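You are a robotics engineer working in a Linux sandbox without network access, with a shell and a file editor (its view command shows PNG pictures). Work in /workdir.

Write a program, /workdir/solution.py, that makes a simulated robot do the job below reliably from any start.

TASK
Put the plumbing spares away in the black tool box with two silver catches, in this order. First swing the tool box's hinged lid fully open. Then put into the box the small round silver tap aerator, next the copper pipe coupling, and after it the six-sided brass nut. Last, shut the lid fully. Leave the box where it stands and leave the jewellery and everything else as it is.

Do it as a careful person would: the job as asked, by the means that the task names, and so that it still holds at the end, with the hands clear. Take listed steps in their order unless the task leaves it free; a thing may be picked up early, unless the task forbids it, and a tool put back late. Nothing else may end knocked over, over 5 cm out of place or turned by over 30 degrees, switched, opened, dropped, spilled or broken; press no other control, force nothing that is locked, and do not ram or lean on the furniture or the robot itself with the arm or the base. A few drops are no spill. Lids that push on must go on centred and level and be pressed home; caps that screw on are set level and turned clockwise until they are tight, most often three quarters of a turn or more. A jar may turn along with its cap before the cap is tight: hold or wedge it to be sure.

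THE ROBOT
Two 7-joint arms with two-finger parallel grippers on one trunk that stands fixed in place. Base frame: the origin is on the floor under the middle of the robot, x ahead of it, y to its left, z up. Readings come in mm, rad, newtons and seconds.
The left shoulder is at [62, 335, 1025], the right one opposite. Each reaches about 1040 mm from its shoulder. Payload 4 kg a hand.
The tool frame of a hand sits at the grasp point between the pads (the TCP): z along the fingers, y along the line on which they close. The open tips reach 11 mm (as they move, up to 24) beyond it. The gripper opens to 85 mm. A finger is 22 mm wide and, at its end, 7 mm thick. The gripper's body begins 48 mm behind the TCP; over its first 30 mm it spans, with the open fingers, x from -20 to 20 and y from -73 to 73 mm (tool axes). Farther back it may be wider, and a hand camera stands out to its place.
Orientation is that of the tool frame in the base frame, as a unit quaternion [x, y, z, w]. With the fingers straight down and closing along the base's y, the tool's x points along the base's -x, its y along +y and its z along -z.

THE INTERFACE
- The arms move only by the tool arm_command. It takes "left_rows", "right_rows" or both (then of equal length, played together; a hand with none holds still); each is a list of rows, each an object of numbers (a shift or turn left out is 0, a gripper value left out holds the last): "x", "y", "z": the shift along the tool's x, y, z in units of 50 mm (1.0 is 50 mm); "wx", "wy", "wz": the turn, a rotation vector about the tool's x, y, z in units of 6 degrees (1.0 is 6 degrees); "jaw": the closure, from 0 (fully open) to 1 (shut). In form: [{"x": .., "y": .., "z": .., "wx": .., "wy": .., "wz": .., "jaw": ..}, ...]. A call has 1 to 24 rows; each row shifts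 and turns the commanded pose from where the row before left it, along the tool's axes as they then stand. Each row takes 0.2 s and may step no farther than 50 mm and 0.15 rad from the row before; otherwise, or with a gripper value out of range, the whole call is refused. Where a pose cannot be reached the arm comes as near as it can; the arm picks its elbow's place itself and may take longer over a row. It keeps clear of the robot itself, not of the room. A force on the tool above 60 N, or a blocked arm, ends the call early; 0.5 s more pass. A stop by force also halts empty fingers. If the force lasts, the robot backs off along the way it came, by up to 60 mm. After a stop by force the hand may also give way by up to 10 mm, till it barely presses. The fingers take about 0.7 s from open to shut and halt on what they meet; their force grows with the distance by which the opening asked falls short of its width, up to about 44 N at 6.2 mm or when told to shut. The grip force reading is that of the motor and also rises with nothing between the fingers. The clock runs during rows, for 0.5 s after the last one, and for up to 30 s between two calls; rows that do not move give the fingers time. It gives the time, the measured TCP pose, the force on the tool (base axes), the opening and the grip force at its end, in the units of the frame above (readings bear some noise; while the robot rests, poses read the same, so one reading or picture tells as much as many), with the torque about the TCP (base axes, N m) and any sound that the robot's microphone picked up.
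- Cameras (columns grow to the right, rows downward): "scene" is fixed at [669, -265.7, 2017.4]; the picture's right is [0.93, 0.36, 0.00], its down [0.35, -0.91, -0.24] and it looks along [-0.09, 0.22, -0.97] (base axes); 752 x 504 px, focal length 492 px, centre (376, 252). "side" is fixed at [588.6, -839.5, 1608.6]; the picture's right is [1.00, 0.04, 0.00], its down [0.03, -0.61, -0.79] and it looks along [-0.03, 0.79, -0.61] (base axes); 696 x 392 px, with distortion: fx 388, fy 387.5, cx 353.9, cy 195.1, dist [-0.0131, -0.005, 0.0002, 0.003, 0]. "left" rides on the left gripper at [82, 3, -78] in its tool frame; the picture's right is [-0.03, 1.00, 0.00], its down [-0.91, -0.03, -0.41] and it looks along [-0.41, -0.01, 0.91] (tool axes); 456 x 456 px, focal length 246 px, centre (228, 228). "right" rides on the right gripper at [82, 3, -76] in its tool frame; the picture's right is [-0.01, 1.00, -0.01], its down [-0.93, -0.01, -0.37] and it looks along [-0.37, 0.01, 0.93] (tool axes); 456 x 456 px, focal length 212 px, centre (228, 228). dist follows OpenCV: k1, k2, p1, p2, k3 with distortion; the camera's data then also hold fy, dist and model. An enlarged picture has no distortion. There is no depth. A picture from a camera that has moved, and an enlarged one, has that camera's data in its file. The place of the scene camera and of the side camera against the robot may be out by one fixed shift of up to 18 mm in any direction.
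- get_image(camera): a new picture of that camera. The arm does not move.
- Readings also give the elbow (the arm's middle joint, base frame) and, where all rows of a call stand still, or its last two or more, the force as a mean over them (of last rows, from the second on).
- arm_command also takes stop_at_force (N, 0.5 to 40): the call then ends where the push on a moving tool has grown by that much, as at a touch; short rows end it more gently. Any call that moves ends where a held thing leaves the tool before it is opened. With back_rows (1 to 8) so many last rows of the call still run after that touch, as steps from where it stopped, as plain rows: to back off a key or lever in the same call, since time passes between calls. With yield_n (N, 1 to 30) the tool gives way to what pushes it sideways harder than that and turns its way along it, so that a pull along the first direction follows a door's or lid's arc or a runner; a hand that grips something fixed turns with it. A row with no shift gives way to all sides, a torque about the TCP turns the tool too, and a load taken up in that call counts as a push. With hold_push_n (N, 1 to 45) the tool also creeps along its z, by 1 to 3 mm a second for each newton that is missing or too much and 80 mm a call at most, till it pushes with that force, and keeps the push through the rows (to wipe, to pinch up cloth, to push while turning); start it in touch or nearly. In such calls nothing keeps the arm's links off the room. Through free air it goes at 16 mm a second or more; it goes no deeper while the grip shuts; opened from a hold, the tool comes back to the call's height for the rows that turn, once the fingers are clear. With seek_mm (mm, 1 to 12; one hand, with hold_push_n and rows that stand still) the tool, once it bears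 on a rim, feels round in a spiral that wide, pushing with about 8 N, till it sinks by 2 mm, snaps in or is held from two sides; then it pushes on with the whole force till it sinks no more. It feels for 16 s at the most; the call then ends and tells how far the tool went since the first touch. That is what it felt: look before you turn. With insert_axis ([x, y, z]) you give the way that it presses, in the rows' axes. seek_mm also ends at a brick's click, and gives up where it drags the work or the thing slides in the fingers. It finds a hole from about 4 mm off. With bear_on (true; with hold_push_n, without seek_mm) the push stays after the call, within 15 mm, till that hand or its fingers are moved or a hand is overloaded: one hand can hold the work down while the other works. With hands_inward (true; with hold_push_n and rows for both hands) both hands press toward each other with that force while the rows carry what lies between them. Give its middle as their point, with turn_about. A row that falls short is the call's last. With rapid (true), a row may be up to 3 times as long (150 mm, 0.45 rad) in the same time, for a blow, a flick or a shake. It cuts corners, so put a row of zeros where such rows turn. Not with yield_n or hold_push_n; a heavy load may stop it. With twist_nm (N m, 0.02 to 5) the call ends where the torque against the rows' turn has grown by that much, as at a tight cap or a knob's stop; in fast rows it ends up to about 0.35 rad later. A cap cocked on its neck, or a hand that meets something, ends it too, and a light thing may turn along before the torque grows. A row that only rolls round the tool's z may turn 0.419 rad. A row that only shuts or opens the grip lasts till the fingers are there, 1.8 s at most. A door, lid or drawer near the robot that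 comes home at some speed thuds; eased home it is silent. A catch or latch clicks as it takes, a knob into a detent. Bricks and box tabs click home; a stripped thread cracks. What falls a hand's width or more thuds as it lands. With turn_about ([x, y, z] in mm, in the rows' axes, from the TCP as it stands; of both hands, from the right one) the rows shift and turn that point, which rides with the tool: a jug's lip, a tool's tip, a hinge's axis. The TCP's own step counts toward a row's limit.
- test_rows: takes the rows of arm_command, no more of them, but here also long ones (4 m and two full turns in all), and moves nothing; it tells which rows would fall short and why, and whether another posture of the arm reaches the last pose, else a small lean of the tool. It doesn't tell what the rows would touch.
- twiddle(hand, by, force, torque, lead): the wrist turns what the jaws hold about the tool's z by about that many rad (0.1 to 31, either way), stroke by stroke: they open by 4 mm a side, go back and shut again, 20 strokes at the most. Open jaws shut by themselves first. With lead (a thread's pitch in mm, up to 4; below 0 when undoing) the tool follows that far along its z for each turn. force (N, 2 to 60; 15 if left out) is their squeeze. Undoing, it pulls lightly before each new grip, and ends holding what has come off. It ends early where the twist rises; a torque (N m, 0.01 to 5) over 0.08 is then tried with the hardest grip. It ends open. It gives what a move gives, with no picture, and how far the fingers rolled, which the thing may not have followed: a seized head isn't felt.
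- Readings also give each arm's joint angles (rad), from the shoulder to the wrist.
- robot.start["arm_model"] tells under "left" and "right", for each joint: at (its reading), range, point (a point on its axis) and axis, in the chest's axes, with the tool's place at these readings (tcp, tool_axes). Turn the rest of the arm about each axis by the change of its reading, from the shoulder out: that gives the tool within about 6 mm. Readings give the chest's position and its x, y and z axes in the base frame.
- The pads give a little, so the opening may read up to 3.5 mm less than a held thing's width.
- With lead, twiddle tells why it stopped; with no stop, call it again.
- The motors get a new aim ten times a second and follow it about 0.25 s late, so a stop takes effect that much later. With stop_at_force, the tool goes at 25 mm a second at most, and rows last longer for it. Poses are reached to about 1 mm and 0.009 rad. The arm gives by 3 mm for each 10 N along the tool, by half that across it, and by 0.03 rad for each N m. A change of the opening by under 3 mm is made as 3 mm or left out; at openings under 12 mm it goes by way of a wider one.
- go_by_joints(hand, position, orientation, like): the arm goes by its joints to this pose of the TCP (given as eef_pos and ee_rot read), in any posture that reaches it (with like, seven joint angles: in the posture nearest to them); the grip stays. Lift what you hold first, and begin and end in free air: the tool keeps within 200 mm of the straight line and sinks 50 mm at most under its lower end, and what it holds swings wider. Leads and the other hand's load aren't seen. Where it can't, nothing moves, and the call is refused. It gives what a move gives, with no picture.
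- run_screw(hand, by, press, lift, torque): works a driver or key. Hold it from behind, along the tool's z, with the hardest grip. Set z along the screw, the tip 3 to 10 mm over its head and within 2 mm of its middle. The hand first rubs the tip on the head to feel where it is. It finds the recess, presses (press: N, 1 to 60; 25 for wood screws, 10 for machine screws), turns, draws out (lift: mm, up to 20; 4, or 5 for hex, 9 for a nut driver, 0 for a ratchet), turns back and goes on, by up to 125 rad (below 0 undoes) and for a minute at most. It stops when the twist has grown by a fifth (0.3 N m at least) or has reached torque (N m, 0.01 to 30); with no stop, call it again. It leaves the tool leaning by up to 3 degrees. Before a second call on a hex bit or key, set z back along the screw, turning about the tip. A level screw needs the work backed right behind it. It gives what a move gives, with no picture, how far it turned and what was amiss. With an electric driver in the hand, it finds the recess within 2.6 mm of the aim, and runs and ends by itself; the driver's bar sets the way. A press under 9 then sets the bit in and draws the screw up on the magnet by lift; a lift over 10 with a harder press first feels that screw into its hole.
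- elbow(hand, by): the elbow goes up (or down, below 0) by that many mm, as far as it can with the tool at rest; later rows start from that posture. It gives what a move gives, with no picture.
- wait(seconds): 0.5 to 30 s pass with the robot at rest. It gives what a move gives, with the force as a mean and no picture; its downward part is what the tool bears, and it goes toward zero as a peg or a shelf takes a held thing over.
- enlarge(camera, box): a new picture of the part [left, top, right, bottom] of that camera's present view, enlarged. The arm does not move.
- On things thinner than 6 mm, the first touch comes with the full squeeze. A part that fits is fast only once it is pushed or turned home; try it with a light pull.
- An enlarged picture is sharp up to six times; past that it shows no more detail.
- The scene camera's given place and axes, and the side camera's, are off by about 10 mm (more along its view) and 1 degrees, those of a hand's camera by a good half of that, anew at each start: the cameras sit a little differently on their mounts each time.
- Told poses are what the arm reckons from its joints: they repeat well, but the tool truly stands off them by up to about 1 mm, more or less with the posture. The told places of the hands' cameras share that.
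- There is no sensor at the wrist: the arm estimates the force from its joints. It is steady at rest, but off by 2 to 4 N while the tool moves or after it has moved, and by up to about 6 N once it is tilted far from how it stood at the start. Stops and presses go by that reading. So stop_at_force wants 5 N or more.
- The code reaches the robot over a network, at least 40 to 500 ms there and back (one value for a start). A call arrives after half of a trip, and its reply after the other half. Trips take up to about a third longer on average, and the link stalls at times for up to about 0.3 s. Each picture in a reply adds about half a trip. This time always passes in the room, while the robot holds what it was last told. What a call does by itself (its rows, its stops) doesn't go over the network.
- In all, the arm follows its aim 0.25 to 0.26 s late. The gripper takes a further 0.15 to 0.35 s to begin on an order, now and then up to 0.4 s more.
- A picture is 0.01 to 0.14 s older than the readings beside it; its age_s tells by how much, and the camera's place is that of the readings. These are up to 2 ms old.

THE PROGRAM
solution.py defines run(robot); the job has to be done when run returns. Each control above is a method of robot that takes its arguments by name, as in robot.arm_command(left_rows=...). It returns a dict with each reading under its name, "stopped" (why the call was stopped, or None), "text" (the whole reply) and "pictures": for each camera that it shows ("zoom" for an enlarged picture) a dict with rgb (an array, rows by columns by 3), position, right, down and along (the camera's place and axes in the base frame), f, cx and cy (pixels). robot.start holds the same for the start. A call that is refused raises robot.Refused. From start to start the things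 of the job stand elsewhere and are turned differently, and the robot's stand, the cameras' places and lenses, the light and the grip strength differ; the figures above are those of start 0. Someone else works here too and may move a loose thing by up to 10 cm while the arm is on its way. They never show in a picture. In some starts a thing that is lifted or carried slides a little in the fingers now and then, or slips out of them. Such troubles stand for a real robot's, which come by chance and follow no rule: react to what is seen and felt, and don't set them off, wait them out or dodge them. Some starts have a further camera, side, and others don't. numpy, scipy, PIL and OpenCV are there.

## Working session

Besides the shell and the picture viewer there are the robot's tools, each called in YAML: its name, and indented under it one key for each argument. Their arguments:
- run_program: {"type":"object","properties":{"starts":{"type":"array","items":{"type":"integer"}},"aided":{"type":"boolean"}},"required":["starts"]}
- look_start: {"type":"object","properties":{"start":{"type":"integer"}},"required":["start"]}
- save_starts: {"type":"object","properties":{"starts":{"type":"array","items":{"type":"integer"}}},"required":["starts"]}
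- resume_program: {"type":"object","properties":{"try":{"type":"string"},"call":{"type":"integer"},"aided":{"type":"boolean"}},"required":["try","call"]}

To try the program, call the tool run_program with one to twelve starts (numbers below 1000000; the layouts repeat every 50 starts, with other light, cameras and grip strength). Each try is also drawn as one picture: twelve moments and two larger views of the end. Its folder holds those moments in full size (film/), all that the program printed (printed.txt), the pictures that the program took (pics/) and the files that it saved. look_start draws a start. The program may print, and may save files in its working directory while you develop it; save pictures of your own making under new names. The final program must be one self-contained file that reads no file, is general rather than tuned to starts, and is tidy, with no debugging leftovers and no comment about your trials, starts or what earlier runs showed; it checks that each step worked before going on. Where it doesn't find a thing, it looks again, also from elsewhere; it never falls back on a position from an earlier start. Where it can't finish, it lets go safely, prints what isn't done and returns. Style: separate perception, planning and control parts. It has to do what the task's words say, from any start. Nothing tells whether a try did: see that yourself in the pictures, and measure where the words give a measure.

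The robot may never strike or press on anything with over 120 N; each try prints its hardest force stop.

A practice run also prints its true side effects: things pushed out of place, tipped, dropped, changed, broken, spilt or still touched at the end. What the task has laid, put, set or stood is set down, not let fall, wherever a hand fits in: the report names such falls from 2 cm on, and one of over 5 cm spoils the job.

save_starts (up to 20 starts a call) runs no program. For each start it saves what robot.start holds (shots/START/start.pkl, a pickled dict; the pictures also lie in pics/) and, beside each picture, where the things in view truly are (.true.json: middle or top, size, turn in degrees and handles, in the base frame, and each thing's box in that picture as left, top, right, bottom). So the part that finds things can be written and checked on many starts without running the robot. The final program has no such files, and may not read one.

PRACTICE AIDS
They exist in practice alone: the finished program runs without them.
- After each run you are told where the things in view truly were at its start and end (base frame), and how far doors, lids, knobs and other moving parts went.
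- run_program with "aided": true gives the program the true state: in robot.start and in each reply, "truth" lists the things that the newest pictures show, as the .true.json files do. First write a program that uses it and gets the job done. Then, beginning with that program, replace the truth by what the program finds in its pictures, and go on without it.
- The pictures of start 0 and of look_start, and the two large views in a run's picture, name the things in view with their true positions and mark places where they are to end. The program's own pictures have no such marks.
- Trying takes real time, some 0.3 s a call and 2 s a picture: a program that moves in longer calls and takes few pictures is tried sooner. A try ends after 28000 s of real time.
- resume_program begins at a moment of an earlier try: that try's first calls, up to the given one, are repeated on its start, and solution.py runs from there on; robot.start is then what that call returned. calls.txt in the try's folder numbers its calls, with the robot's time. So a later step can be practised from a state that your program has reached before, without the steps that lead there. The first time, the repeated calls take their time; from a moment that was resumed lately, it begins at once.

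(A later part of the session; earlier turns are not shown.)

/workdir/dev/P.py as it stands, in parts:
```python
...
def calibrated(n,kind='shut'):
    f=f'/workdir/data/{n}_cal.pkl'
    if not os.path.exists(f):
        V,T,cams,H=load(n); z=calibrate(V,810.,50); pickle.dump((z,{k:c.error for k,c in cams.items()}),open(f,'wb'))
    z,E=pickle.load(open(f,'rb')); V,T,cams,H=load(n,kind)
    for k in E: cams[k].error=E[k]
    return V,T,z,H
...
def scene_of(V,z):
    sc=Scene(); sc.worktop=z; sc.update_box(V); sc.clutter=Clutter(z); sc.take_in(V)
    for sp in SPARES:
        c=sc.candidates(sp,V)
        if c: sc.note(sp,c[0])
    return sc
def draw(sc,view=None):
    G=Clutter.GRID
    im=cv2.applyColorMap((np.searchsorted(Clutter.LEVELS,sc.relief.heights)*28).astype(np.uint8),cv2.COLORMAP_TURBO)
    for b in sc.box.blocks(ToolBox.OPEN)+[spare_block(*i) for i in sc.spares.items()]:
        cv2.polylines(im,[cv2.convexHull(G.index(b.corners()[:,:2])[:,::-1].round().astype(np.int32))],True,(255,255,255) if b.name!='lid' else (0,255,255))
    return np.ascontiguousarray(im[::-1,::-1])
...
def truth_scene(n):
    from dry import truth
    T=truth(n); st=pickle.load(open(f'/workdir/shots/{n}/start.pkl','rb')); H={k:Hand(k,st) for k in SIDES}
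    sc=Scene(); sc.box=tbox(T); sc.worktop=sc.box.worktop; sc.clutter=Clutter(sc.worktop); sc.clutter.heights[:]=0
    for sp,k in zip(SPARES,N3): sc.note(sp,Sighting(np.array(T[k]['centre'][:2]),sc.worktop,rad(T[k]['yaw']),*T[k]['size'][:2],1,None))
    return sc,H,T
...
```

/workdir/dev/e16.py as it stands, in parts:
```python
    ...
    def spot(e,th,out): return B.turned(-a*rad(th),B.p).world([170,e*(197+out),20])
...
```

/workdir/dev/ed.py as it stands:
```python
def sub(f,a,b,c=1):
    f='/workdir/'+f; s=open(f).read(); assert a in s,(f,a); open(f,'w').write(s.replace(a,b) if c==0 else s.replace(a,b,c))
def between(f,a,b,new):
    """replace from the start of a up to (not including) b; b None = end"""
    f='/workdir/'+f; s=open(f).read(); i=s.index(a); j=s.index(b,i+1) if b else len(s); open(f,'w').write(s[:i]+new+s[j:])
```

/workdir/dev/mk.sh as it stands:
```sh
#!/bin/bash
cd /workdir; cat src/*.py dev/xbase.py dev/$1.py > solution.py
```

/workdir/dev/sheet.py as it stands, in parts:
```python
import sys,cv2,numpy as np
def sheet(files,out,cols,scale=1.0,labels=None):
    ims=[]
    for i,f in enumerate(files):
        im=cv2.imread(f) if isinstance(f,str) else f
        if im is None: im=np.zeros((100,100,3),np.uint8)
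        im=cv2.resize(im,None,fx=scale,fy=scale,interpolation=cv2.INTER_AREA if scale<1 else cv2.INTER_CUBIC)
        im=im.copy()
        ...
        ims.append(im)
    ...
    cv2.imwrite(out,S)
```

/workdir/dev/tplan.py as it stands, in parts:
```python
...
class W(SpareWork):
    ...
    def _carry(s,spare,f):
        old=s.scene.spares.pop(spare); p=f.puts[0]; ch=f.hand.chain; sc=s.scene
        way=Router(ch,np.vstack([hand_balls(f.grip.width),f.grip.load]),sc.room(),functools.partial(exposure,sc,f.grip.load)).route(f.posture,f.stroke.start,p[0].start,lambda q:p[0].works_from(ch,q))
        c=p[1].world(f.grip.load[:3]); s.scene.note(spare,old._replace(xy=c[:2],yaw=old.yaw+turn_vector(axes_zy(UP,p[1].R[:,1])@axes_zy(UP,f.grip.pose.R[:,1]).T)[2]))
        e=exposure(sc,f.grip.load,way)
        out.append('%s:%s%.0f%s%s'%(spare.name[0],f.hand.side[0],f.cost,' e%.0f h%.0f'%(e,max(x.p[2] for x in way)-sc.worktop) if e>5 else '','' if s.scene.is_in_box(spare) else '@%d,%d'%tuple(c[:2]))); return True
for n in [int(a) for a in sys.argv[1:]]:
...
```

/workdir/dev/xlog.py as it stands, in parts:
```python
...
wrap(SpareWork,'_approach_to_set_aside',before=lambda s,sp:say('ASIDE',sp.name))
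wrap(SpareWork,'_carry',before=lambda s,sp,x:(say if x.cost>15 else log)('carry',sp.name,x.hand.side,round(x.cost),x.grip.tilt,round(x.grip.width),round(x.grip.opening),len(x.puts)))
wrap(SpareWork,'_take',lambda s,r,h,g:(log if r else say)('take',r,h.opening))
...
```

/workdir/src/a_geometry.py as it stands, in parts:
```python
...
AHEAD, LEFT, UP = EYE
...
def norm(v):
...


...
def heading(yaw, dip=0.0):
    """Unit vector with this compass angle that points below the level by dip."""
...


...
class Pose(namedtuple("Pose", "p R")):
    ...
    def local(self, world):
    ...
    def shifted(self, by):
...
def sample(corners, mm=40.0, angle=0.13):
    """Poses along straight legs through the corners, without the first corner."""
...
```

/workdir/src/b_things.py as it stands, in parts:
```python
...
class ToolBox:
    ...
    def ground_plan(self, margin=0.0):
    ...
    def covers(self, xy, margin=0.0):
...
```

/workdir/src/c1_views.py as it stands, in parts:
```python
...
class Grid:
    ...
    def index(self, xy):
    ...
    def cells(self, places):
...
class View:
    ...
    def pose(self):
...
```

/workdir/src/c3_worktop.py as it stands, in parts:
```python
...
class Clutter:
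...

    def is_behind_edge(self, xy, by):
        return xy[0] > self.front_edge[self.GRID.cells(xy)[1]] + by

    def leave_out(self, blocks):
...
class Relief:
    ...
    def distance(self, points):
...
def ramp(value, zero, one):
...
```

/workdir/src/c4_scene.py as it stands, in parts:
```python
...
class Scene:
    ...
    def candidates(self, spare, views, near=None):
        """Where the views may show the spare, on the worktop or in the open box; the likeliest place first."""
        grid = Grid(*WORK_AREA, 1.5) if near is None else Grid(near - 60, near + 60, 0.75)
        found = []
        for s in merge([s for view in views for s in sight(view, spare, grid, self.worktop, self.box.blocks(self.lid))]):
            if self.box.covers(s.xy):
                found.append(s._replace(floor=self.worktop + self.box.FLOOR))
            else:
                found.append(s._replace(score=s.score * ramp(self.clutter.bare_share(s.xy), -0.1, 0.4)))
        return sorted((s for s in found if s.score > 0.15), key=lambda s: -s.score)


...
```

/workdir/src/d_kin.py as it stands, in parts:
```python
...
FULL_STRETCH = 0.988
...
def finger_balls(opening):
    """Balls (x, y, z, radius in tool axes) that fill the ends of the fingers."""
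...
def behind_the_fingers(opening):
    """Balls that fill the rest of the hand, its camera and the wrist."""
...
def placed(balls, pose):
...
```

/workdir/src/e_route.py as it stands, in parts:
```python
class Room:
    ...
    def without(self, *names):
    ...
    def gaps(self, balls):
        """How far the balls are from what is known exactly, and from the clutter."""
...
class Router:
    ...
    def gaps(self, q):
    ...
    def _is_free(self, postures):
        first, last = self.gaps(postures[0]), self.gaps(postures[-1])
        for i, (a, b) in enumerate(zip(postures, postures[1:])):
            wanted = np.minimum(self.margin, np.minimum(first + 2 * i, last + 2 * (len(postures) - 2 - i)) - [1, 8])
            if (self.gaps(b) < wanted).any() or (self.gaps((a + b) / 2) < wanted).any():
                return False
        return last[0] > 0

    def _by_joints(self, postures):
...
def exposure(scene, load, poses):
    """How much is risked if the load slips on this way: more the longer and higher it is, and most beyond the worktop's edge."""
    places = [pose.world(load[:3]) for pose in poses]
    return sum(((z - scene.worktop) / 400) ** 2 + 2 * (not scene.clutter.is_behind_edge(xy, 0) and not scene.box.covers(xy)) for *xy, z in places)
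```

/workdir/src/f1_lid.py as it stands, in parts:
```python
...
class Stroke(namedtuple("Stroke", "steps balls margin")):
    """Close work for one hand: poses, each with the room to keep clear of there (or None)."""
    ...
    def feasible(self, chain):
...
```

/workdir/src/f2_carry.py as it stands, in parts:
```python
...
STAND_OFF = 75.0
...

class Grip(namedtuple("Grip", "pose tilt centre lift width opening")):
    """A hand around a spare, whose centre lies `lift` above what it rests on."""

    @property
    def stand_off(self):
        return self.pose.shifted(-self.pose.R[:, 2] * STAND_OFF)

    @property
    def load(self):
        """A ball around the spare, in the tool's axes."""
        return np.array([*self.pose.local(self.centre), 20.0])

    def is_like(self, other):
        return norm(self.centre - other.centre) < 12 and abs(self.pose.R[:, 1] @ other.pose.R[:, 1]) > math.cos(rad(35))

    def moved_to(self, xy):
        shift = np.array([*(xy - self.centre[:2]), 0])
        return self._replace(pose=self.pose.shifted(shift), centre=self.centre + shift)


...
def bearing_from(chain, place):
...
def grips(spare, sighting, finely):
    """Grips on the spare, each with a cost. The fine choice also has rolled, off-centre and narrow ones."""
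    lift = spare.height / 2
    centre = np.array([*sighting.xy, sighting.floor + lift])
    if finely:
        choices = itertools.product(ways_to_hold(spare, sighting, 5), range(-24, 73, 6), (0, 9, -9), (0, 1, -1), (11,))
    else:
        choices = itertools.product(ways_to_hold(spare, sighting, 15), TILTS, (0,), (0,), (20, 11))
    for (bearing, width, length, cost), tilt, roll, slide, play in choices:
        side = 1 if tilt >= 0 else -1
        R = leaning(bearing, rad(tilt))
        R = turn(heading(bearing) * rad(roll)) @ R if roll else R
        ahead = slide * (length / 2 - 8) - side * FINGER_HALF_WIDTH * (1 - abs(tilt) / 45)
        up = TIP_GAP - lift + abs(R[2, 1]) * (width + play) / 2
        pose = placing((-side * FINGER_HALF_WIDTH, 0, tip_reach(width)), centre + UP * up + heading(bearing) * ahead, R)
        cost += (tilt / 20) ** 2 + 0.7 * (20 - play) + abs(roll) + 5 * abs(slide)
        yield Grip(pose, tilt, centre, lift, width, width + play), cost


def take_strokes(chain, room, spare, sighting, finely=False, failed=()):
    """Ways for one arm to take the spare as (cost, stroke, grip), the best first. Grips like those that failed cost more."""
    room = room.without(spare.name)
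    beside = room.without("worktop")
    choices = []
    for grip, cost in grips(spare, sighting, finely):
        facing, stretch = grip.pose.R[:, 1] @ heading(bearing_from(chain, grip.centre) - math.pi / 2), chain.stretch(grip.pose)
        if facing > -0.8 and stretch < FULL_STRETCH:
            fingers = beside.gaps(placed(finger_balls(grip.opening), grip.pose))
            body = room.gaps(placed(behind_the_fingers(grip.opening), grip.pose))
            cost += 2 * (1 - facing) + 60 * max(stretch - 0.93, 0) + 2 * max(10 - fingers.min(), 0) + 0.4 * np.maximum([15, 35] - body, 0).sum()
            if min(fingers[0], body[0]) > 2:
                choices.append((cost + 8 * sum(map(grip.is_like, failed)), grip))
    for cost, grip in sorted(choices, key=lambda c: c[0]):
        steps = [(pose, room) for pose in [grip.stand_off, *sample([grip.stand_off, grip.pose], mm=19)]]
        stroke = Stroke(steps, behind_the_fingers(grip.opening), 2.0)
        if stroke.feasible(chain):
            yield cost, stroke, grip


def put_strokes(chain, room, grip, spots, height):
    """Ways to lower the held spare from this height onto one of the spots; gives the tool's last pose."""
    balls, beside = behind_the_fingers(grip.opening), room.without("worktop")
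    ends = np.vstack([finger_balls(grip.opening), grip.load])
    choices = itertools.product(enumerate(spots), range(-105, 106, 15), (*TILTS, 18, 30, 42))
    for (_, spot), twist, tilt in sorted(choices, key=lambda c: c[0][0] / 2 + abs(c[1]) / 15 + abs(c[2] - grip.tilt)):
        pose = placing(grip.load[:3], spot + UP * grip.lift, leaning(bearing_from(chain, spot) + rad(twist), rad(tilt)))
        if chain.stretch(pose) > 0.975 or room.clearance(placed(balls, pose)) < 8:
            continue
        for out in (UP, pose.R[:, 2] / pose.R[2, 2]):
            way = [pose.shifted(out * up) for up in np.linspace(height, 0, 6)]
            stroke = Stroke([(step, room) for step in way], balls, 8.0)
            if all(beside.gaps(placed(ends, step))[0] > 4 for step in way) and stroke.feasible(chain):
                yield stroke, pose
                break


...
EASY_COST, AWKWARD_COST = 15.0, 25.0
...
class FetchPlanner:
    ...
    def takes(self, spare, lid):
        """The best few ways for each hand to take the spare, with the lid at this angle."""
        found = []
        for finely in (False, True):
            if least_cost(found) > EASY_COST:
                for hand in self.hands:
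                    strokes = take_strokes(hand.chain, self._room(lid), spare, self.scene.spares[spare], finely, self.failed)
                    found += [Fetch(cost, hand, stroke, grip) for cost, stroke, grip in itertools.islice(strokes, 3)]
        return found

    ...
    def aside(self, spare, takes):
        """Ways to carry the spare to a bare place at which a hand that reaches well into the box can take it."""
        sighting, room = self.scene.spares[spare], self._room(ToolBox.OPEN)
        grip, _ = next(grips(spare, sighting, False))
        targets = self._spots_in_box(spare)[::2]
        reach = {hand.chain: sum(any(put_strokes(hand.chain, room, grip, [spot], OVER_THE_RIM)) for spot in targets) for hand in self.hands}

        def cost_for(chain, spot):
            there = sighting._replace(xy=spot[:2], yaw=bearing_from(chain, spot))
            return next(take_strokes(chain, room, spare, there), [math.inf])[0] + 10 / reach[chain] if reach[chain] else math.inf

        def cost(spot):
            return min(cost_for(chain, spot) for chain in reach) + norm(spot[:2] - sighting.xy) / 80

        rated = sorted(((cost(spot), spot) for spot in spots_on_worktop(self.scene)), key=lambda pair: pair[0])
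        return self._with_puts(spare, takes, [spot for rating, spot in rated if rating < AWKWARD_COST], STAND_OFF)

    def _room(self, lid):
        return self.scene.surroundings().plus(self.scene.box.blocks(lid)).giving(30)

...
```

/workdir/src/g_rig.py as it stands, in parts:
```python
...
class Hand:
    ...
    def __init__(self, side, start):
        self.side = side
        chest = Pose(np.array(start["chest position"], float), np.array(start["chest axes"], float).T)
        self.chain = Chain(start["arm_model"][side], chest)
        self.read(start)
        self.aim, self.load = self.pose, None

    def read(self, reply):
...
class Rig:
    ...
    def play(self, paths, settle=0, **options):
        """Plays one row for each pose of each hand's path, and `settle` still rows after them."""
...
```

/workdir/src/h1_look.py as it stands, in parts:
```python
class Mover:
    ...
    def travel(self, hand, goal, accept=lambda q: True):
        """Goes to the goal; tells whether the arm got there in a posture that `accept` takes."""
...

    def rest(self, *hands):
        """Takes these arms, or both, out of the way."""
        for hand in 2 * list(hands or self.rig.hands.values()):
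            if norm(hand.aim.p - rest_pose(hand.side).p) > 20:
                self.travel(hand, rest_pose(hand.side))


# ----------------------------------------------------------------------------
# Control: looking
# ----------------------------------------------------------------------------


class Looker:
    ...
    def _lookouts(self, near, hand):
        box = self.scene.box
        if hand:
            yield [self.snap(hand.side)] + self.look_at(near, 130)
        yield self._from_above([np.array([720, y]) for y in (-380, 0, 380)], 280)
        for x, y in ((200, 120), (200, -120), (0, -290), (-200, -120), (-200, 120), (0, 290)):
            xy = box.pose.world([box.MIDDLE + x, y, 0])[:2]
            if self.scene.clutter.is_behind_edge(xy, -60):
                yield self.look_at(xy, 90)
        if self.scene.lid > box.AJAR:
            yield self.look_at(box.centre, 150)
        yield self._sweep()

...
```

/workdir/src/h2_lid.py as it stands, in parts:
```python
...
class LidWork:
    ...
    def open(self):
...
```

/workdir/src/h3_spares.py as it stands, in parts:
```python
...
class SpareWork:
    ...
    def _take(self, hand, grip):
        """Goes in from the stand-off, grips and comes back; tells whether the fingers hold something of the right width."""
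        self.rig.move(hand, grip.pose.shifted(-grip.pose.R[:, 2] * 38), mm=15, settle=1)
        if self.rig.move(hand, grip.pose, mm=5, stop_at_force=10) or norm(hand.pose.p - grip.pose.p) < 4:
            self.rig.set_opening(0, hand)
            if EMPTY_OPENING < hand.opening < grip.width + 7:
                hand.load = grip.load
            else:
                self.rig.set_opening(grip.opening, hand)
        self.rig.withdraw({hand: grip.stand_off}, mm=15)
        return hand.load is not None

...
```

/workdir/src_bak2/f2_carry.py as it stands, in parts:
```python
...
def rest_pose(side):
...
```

```bash
cd /workdir/dev && cp -r ../src ../src_bak3 && cat > e1.py <<'E'
from ed import *
sub('src/c3_worktop.py','''    def is_behind_edge(self, xy, by):
        return xy[0] > self.front_edge[self.GRID.cells(xy)[1]] + by
''','''    def inland(self, place):
        """How far a place lies behind the worktop's front edge."""
        return place[0] - self.front_edge[self.GRID.cells(place[:2])[1]]

    def brink(self, place):
        """From 0 to 1, how easily a thing that falls at this place rolls off the worktop."""
        return ramp(self.inland(place), 160, 0)
''')
sub('src/e_route.py','''    return sum(((z - scene.worktop) / 400) ** 2 + 2 * (not scene.clutter.is_behind_edge(xy, 0) and not scene.box.covers(xy)) for *xy, z in places)''',
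'''    return sum(((z - scene.worktop) / 400) ** 2 + 2 * (scene.clutter.inland(xy) < 0 and not scene.box.covers(xy)) for *xy, z in places)''')
sub('src/h1_look.py','self.scene.clutter.is_behind_edge(xy, -60)','self.scene.clutter.inland(xy) > -60')
sub('src/c4_scene.py','''            else:
                found.append(s._replace(score''','''            elif self.clutter.inland(s.xy) > -20:
                found.append(s._replace(score''')
sub('src/f2_carry.py','''"pose tilt centre lift width opening")):
    """A hand around a spare, whose centre lies `lift` above what it rests on."""
''','''"pose tilt centre lift width opening out")):
    """A hand around a spare, whose centre lies `lift` above what it rests on. The hand comes and goes in the direction `out`."""
''')
sub('src/f2_carry.py','return self.pose.shifted(-self.pose.R[:, 2] * STAND_OFF)','return self.pose.shifted(self.out * STAND_OFF)')
sub('src/f2_carry.py','width, width + play), cost','width, width + play, -R[:, 2]), cost')
between('src/f2_carry.py','def take_strokes','def put_strokes','''def take_strokes(chain, room, spare, sighting, finely=False, drawback=lambda grip: 0):
    """Ways for one arm to take the spare as (cost, stroke, grip), the best first."""
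    room = room.without(spare.name)
    beside = room.without("worktop")
    choices = []
    for grip, cost in grips(spare, sighting, finely):
        facing, stretch = grip.pose.R[:, 1] @ heading(bearing_from(chain, grip.centre) - math.pi / 2), chain.stretch(grip.pose)
        if facing > -0.8 and stretch < FULL_STRETCH:
            fingers = beside.gaps(placed(finger_balls(grip.opening), grip.pose))
            body = room.gaps(placed(behind_the_fingers(grip.opening), grip.pose))
            cost += 2 * (1 - facing) + 60 * max(stretch - 0.93, 0) + 2 * max(10 - fingers.min(), 0) + 0.4 * np.maximum([15, 35] - body, 0).sum()
            if min(fingers[0], body[0]) > 2:
                plumb = grip._replace(out=UP)
                choices += [(cost + drawback(grip), grip)] + [(cost + drawback(plumb) + 1, plumb)] * bool(fingers.min() > 15)
    for cost, grip in sorted(choices, key=lambda c: c[0]):
        steps = [(pose, room) for pose in [grip.stand_off, *sample([grip.stand_off, grip.pose], mm=19)]]
        stroke = Stroke(steps, behind_the_fingers(grip.opening), 2.0)
        if stroke.feasible(chain):
            yield cost, stroke, grip


''')
sub('src/f2_carry.py','''                plumb = grip._replace(out=UP)
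                choices += [(cost + drawback(grip), grip)] + [(cost + drawback(plumb) + 1, plumb)] * bool(fingers.min() > 15)
''','''                choices.append((cost + drawback(grip), grip))
                plumb = grip._replace(out=UP)
                if fingers.min() > 15 and drawback(plumb) < drawback(grip) - 1:
                    choices.append((cost + drawback(plumb) + 0.5, plumb))
''')
sub('src/f2_carry.py','finely, self.failed)','finely, self._drawback)')
sub('src/f2_carry.py','''    def _room(self, lid):''','''    def _drawback(self, grip):
        """What speaks against a grip: that one like it has failed, or that it draws the spare toward the worktop's edge."""
        brink = self.scene.clutter.brink
        return 8 * (sum(map(grip.is_like, self.failed)) + max(brink(grip.centre + grip.out * STAND_OFF) - brink(grip.centre), 0))

    def _room(self, lid):''')
sub('src/f2_carry.py','+ norm(spot[:2] - sighting.xy) / 80','+ norm(spot[:2] - sighting.xy) / 80 + 6 * self.scene.clutter.brink(spot)')
sub('src/f2_carry.py','if rating < AWKWARD_COST]','if rating < AWKWARD_COST + 5]')
sub('src/g_rig.py','''        self.aim, self.load = self.pose, None
''','''        self.aim, self.load, self.visited = self.pose, None, []
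''')
sub('src/g_rig.py','''                return False
            if self.rig.play({hand: path}, settle=2):''','''                return False
            hand.visited.append(hand.pose)
            if self.rig.play({hand: path}, settle=2):''')
between('src/g_rig.py','    def rest(self',None,'''    def rest(self, *hands):
        """Takes these arms, or both, out of the way, if need be by way of the places that they came from."""
        for retrace, hand in itertools.product((0, 4), hands or self.rig.hands.values()):
            goal = rest_pose(hand.side)
            if norm(hand.aim.p - goal.p) > 20 and not self.travel(hand, goal):
                for place in hand.visited[::-1][:retrace]:
                    if self.travel(hand, place) and self.travel(hand, goal):
                        break


''')
sub('src/h3_spares.py','grip.pose.shifted(-grip.pose.R[:, 2] * 38)','grip.pose.shifted(grip.out * STAND_OFF / 2)')
sub('dev/xlog.py',"x.grip.tilt,round(x.grip.width)","x.grip.tilt,'plumb' if x.grip.tilt and x.grip.out[2]==1 else '',round(x.grip.width)")
sub('dev/tplan.py',"f.hand.side[0],f.cost,","f.hand.side[0]+('^' if f.grip.tilt and f.grip.out[2]==1 else ''),f.cost,")
E
python e1.py; (python tplan.py 115 71 72 53 76 100 54 55 & python tplan.py 73 75 110 107 62 70 69 67 68 52; wait)
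```

```text
73 | t:r2 c:r13 e7 h295 b:l14 e12 h336 15s
75 | t:r1 c:r1 b:r5 3s
115 | t:r8@620,-340 t:l12 e18 h415 c:r8@620,-340 c:l26 e16 h408 b:r5@620,-300 b:l11 e18 h450 53s
110 | t:l14 e22 h456 c:l19 e29 h482 b:r5@620,-140 b:l13 e27 h527 30s
71 | t:r2 c:r8 b:r1 3s
72 | t:r1 c:r2 b:l2 6s
107 | t:l8 e20 h503 c:l24 e24 h463 b:l12 e23 h417 15s
62 | t:r1 c:r21@700,-180 c:r2 e5 h235 b:r1 16s
53 | t:r2 c:r7@660,-100 c:l4 b:r26@660,-100 b:l2 24s
70 | t:l16 e20 h436 c:l21 e25 h490 b:r4@700,-180 b:l14 e20 h495 23s
69 | t:r2 c:l8 b:l1 6s
76 b:l21@820,260 | t:l6 e12 h378 c:r8 b:l3 34s
67 | t:r2 c:r9 b:r5 4s
100 | t:r5 c:r5 b:l2 5s
68 | t:r6 c:r1 b:l12 5s
54 | t:r6 c:l3 b:r1 4s
52 | t:r2 c:r3 b:r4 4s
55 | t:r1 c:r5 b:l2 5sTraceback (most recent call last):
  File "/workdir/dev/e1.py", line 66, in <module>
    sub('src/g_rig.py','''                return False
    ~~~^^^^^^^^^^^^^^^^^^^^^^^^^^^^^^^^^^^^^^^^^^^^^^^
                if self.rig.play({hand: path}, settle=2):''','''                return False
                ^^^^^^^^^^^^^^^^^^^^^^^^^^^^^^^^^^^^^^^^^^^^^^^^^^^^^^^^^^^^^^^^^^^^^^^^^^^^
                hand.visited.append(hand.pose)
                ^^^^^^^^^^^^^^^^^^^^^^^^^^^^^^
                if self.rig.play({hand: path}, settle=2):''')
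                ^^^^^^^^^^^^^^^^^^^^^^^^^^^^^^^^^^^^^^^^^^^^^
  File "/workdir/dev/ed.py", line 2, in sub
    f='/workdir/'+f; s=open(f).read(); assert a in s,(f,a); open(f,'w').write(s.replace(a,b) if c==0 else s.replace(a,b,c))
                                              ^^^^^^
AssertionError: ('/workdir/src/g_rig.py', '                return False\n            if self.rig.play({hand: path}, settle=2):')
```

```bash
cd /workdir && grep -n -A26 "^class Mover" src/g_rig.py src/h1_look.py | cat -A | cut -c1-140 | sed -n 1,30p; grep -n "^class \|^# [A-Z]" src/*.py
```

```text
src/h1_look.py:1:class Mover:$
src/h1_look.py-2-    """Takes the arms through free air."""$
src/h1_look.py-3-$
src/h1_look.py-4-    def __init__(self, rig, scene):$
src/h1_look.py-5-        self.rig, self.scene = rig, scene$
src/h1_look.py-6-$
src/h1_look.py-7-    def travel(self, hand, goal, accept=lambda q: True):$
src/h1_look.py-8-        """Goes to the goal; tells whether the arm got there in a posture that `accept` takes."""$
src/h1_look.py-9-        for _ in range(3):$
src/h1_look.py-10-            if abs(hand.q[2]) > 0.7 and hand.q[1] > LEAST_LEAN:$
src/h1_look.py-11-                self.rig.raise_elbow(hand)$
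src/h1_look.py-12-            hand.aim = hand.pose$
src/h1_look.py-13-            cost = len if hand.load is None else functools.partial(exposure, self.scene, hand.load)$
src/h1_look.py-14-            router = Router(hand.chain, hand.balls(), self.scene.room().beside(self.rig.other(hand).body()), cost)$
src/h1_look.py-15-            path = router.route(hand.q, hand.aim, goal, lambda q: accept(q) or accept(hand.chain.raised(q)))$
src/h1_look.py-16-            if path is None:$
src/h1_look.py-17-                return False$
src/h1_look.py-18-            if self.rig.play({hand: path}, settle=2):$
src/h1_look.py-19-                if not accept(hand.q):$
src/h1_look.py-20-                    self.rig.raise_elbow(hand)$
src/h1_look.py-21-                return accept(hand.q)$
src/h1_look.py-22-        return False$
src/h1_look.py-23-$
src/h1_look.py-24-    def begin(self, hand, choices, tries=6):$
src/h1_look.py-25-        """Goes to the start of the first stroke that can be reached and returns what came with it."""$
src/h1_look.py-26-        for stroke, detail in itertools.islice(choices, tries):$
src/h1_look.py-27-            if self.travel(hand, stroke.start, functools.partial(stroke.works_from, hand.chain)):$
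src/a_geometry.py:12:# Geometry
src/a_geometry.py:21:class Trouble(Exception):
src/a_geometry.py:67:class Pose(namedtuple("Pose", "p R")):
src/a_geometry.py:105:class Block(namedtuple("Block", "name pose half")):
src/b_things.py:2:# The things of the job
src/b_things.py:6:class ToolBox:
src/c1_views.py:2:# Perception: pictures and cameras
src/c1_views.py:22:class Grid:
src/c1_views.py:43:class Camera:
src/c1_views.py:56:class View:
src/c1_views.py:105:class Speckle:
src/c2_box.py:2:# Perception: the tool box
src/c2_box.py:20:class Pattern:
src/c3_worktop.py:2:# Perception: what stands on the worktop
src/c3_worktop.py:34:class Clutter:
src/c3_worktop.py:116:class Relief:
src/c3_worktop.py:132:# Perception: the spares
src/c3_worktop.py:136:class Sighting(namedtuple("Sighting", "xy floor yaw length width score eye")):
src/c4_scene.py:2:# Perception: the scene as a whole
src/c4_scene.py:16:class Scene:
src/d_kin.py:2:# Planning: the arms
src/d_kin.py:50:class Chain:
src/e_route.py:1:class Room:
src/e_route.py:45:class Router:
src/f1_lid.py:2:# Planning: work on the lid
src/f1_lid.py:6:class Stroke(namedtuple("Stroke", "steps balls margin")):
src/f1_lid.py:28:class Fingertip:
src/f2_carry.py:2:# Planning: taking and putting the spares
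src/f2_carry.py:10:class Grip(namedtuple("Grip", "pose tilt centre lift width opening out")):
src/f2_carry.py:128:# Planning: which hand carries a spare, and where to
src/f2_carry.py:142:class FetchPlanner:
src/f3_views.py:2:# Planning: where to look from
src/g_rig.py:2:# Control: the robot
src/g_rig.py:10:class Slip(Trouble):
src/g_rig.py:14:class Hand:
src/g_rig.py:40:class Rig:
src/h1_look.py:1:class Mover:
src/h1_look.py:39:# Control: looking
src/h1_look.py:43:class Looker:
src/h2_lid.py:2:# Control: the lid
src/h2_lid.py:17:class Pry:
src/h2_lid.py:70:class LidWork:
src/h3_spares.py:2:# Control: the spares
src/h3_spares.py:6:class SpareWork:
src/h3_spares.py:104:# The job
```

```bash
cd /workdir/dev && python - <<'E'
s=open('e1.py').read()
i=s.index("sub('src/g_rig.py','''                return False")
exec("from ed import *\n"+s[i:].replace("sub('src/g_rig.py'","sub('src/h1_look.py'").replace("between('src/g_rig.py','    def rest(self',None","between('src/h1_look.py','    def rest(self','# ------'"))
E
cat > e2.py <<'E'
from ed import *
H='# '+'-'*76+'\n'
sub('src/h1_look.py','class Mover:',H+'# Control: travel\n'+H+'\n\nclass Mover:')
sub('src/e_route.py','class Room:',H+'# Planning: ways through free air\n'+H+'\n\nclass Room:')
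E
python e2.py; sed -n 25,50p ../src/h1_look.py; (python tplan.py 115  76 62 & python tplan.py 107 70 71 72; wait)
```

```text
                if not accept(hand.q):
                    self.rig.raise_elbow(hand)
                return accept(hand.q)
        return False

    def begin(self, hand, choices, tries=6):
        """Goes to the start of the first stroke that can be reached and returns what came with it."""
        for stroke, detail in itertools.islice(choices, tries):
            if self.travel(hand, stroke.start, functools.partial(stroke.works_from, hand.chain)):
                return detail
        return None

    def rest(self, *hands):
        """Takes these arms, or both, out of the way, if need be by way of the places that they came from."""
        for retrace, hand in itertools.product((0, 4), hands or self.rig.hands.values()):
            goal = rest_pose(hand.side)
            if norm(hand.aim.p - goal.p) > 20 and not self.travel(hand, goal):
                for place in hand.visited[::-1][:retrace]:
                    if self.travel(hand, place) and self.travel(hand, goal):
                        break


# ----------------------------------------------------------------------------
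# Control: looking
# ----------------------------------------------------------------------------

107 | t:l8 e20 h503 c:l24 e24 h463 b:l12 e23 h417 14s
70 | t:l^16 e20 h436 c:l^21 e25 h490 b:r4@700,-180 b:l^14 e20 h495 21s
71 | t:r2 c:r8 b:r1 3s
115 | t:r8@620,-340 t:l12 e18 h415 c:r8@620,-340 c:l^26 e16 h408 b:r5@620,-300 b:l^11 e18 h450 53s
72 | t:r1 c:r2 b:l2 6s
76 b:l21@820,260 | t:l6 e12 h378 c:r8 b:l3 33s
62 | t:r1 c:r21@700,-180 c:r2 e5 h235 b:r1 15s
```

```bash
cd /workdir && ls shots/1/pics data | head -30; ls runs | grep -E "start(1|51|101|29|79|129)$"; cd dev; cat > v1.py <<'E'
from P import *
V,T,z,H=calibrated(1)
sc=scene_of(V,z); print(z,sc.box.centre,math.degrees(sc.box.yaw))
for sp,s in sc.spares.items(): print(sp.name,s.xy,sc.box.pose.local([*s.xy,z]),math.degrees(s.yaw))
ims=[cv2.resize(v.rgb[:,:,::-1],(456,456)) for v in V[1:]]
d=cv2.resize(draw(sc),(912,456))
cv2.imwrite('/workdir/view/l1.png',np.vstack([np.hstack([ims[2],ims[3],ims[5]]),np.hstack([d,ims[7]])]))
E
python v1.py
```

```text
data:
50_cal.pkl
50_open.pkl
50_shut.pkl
51_cal.pkl
51_open.pkl
51_shut.pkl
57_cal.pkl
57_open.pkl
57_shut.pkl
65_cal.pkl
65_open.pkl
65_shut.pkl
66_cal.pkl
66_open.pkl
66_shut.pkl
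79_cal.pkl
79_open.pkl
79_shut.pkl
lidmean.npy

shots/1/pics:
000_left.json
000_left.png
000_left.true.json
000_right.json
000_right.png
000_right.true.json
000_scene.json
000_scene.png
032_start1
035_start51
035_start79
038_start129Traceback (most recent call last):
  File "/workdir/dev/v1.py", line 2, in <module>
    V,T,z,H=calibrated(1)
            ~~~~~~~~~~^^^
  File "/workdir/dev/P.py", line 21, in calibrated
    V,T,cams,H=load(n); z=calibrate(V,810.,50); pickle.dump((z,{k:c.error for k,c in cams.items()}),open(f,'wb'))
               ~~~~^^^
  File "/workdir/dev/P.py", line 11, in load
    D=pickle.load(open(f'/workdir/data/{n}_{kind}.pkl','rb')); cams=cams or {k:Camera(k) for k in ('scene','left','right')}
                  ~~~~^^^^^^^^^^^^^^^^^^^^^^^^^^^^^^^^^^^^^^
FileNotFoundError: [Errno 2] No such file or directory: '/workdir/data/1_shut.pkl'
```

View /workdir/view/l1.png

```text
The path /workdir/view/l1.png does not exist. Please provide a valid path.
```

```bash
cd /workdir/dev; sed -i 's/calibrated(1)/calibrated(51)/' v1.py; python v1.py
```

```text
815.7602490785376 [720.71 -33.81] 357.9674419647851
tap aerator [ 776.31 -432.79] [ 176.22 -396.75 -124.  ] 0.0
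brass nut [ 687.84 -267.77] [  81.95 -234.98 -124.  ] 29.87850199726855
```

View /workdir/view/l1.png

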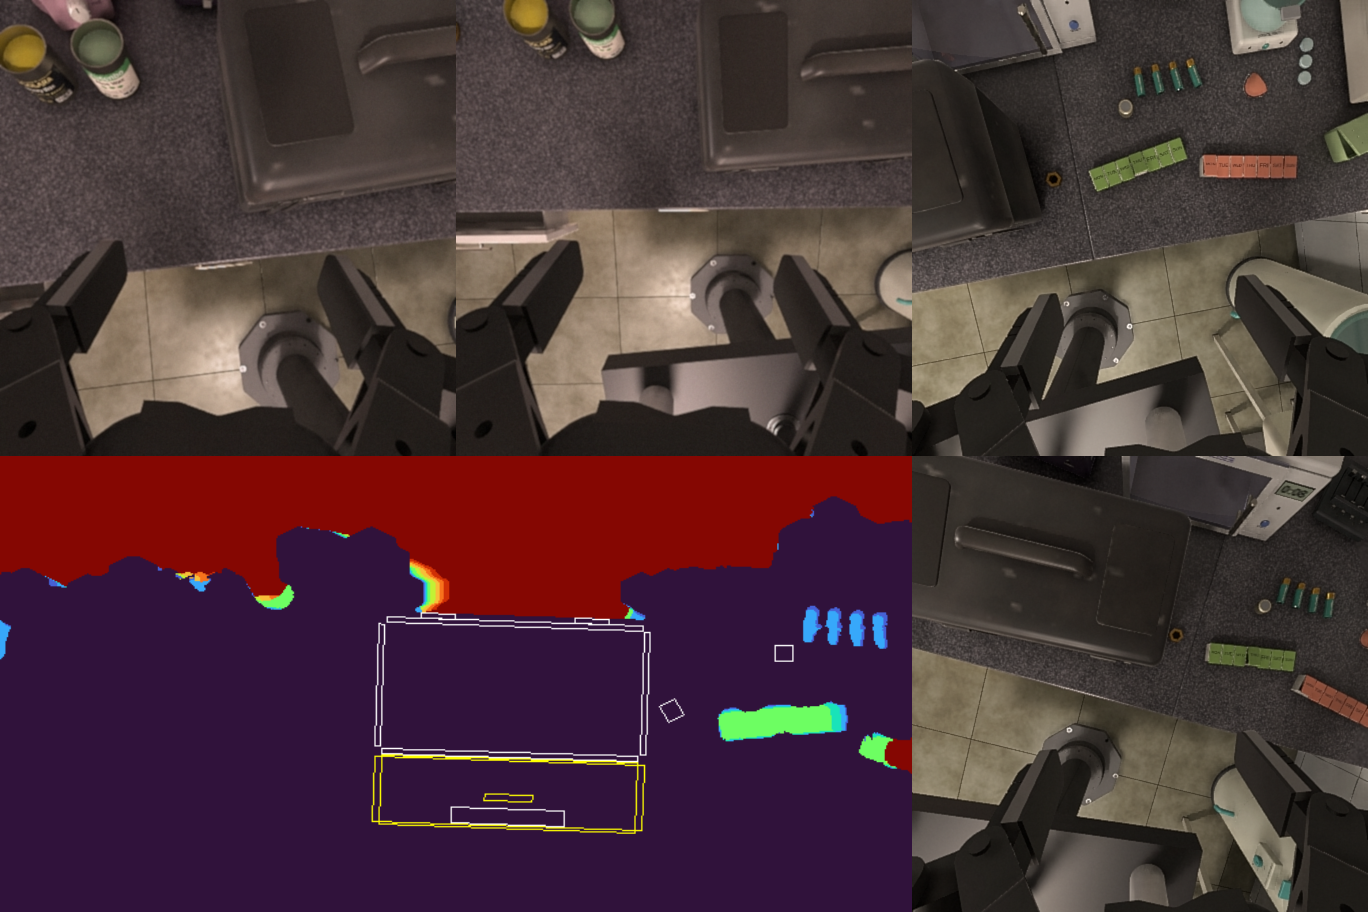

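```bash
cd /workdir/dev; cat > v2.py <<'E'
from P import *
for n in range(30):
    try: sc,H,T=truth_scene(n)
    except Exception as e: print(n,e); continue
    for sp,s in sc.spares.items():
        d=sc.box.ground_plan().distance([*s.xy,sc.worktop+60])
        if d<75: print(n,sp.name,s.xy,'local',sc.box.pose.local([*s.xy,0])[:2].round(),'gap %.0f'%d,'yaw %.0f'%math.degrees(s.yaw),'box',sc.box.centre.round(),round(math.degrees(sc.box.yaw)))
E
python v2.py; cat ../runs/035_start51/printed.txt | cut -c1-200| tail -20; ls ../runs/032_start1 ../runs/035_start51/pics | head -60
```

```text
1 copper coupling [ 866. -148.] local [ 250. -111.] gap 39 yaw 2 box [725. -33.] -2
1 brass nut [ 691. -268.] local [  79. -236.] gap 37 yaw -123 box [725. -33.] -2
2 copper coupling [589. -37.] local [231. 241.] gap 46 yaw 178 box [728. 195.] 177
5 brass nut [506. -35.] local [200. 246.] gap 47 yaw 101 box [599. 212.] -180
8 copper coupling [ 817. -139.] local [  6. 225.] gap 26 yaw -39 box [743.  96.] 173
11 brass nut [ 667. -108.] local [ 169. -254.] gap 55 yaw 16 box [597. 144.] 2
15 tap aerator [ 760. -156.] local [  11. -244.] gap 45 yaw -131 box [714. 102.] 32
17 tap aerator [ 727. -136.] local [ 77. 265.] gap 66 yaw 124 box [712. 130.] 177
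17 copper coupling [ 798. -147.] local [  6. 273.] gap 74 yaw 144 box [712. 130.] 177
wedge -0.0 [0. 0. 0.] [125. 199.  -1.] [([0.15, -0.74, -0.66], ()), ([0.02, 0.74, -0.67], (1,))]
-25 0 1.0 [193.3 h2.1 P21 z5] [196.5 h6.0 P23 z10]
UNLATCH True
clamped 3.9 [1. 0. 0.] [array([ 0.15, -0.97, -0.2 ]), array([ 0.37,  0.91, -0.2 ])] 165
swung 103.2 [1. 0. 0.]
free 105.0 [1. 0. 0.]
no view left (600, 200, 1215)
no view right (550, -70, 1200)
clamped 104.2 [1. 0. 0.] [array([ 0.15, -0.97, -0.2 ]), array([ 0.37,  0.91, -0.2 ])] 165
swung 1.7 [ 6. -1.  0.]
free 2.3 [ 6. -1.  0.]
press 1.8 [ 6. -1.  0.] 2 7.36 [ 0.4 -0.4  5.4]
press 0.8 [ 6. -1.  0.] 7 9.760000000000002 [ 1.2 -0.4  2.4]
press -0.0 [ 6. -1.  0.] 12 11.32 [ 2.2 -0.4  0.8] heard: click
../runs/032_start1:
calls.txt
film
film.png
pics
printed.txt
solution.py
survey.pkl

../runs/035_start51/pics:
000_left.json
000_left.png
000_right.json
000_right.png
000_scene.json
000_scene.png
000_side.json
000_side.png
006_scene.json
006_scene.png
011_left.json
011_left.png
016_left.json
016_left.png
019_left.json
019_left.png
023_left.json
023_left.png
027_left.json
027_left.png
035_right.json
035_right.png
039_right.json
039_right.png
042_right.json
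042_right.png
046_right.json
046_right.png
049_right.json
049_right.png
061_scene.json
061_scene.png
073_scene.json
073_scene.png
080_scene.json
080_scene.png
084_scene.json
084_scene.png
086_scene.json
086_scene.png
092_scene.json
092_scene.png
095_left.json
095_left.png
099_left.json
099_left.png
102_left.json
102_left.png
108_right.json
108_right.png
```

```bash
cd /workdir && dev/mk.sh xlog
```

```text
(no output)
```

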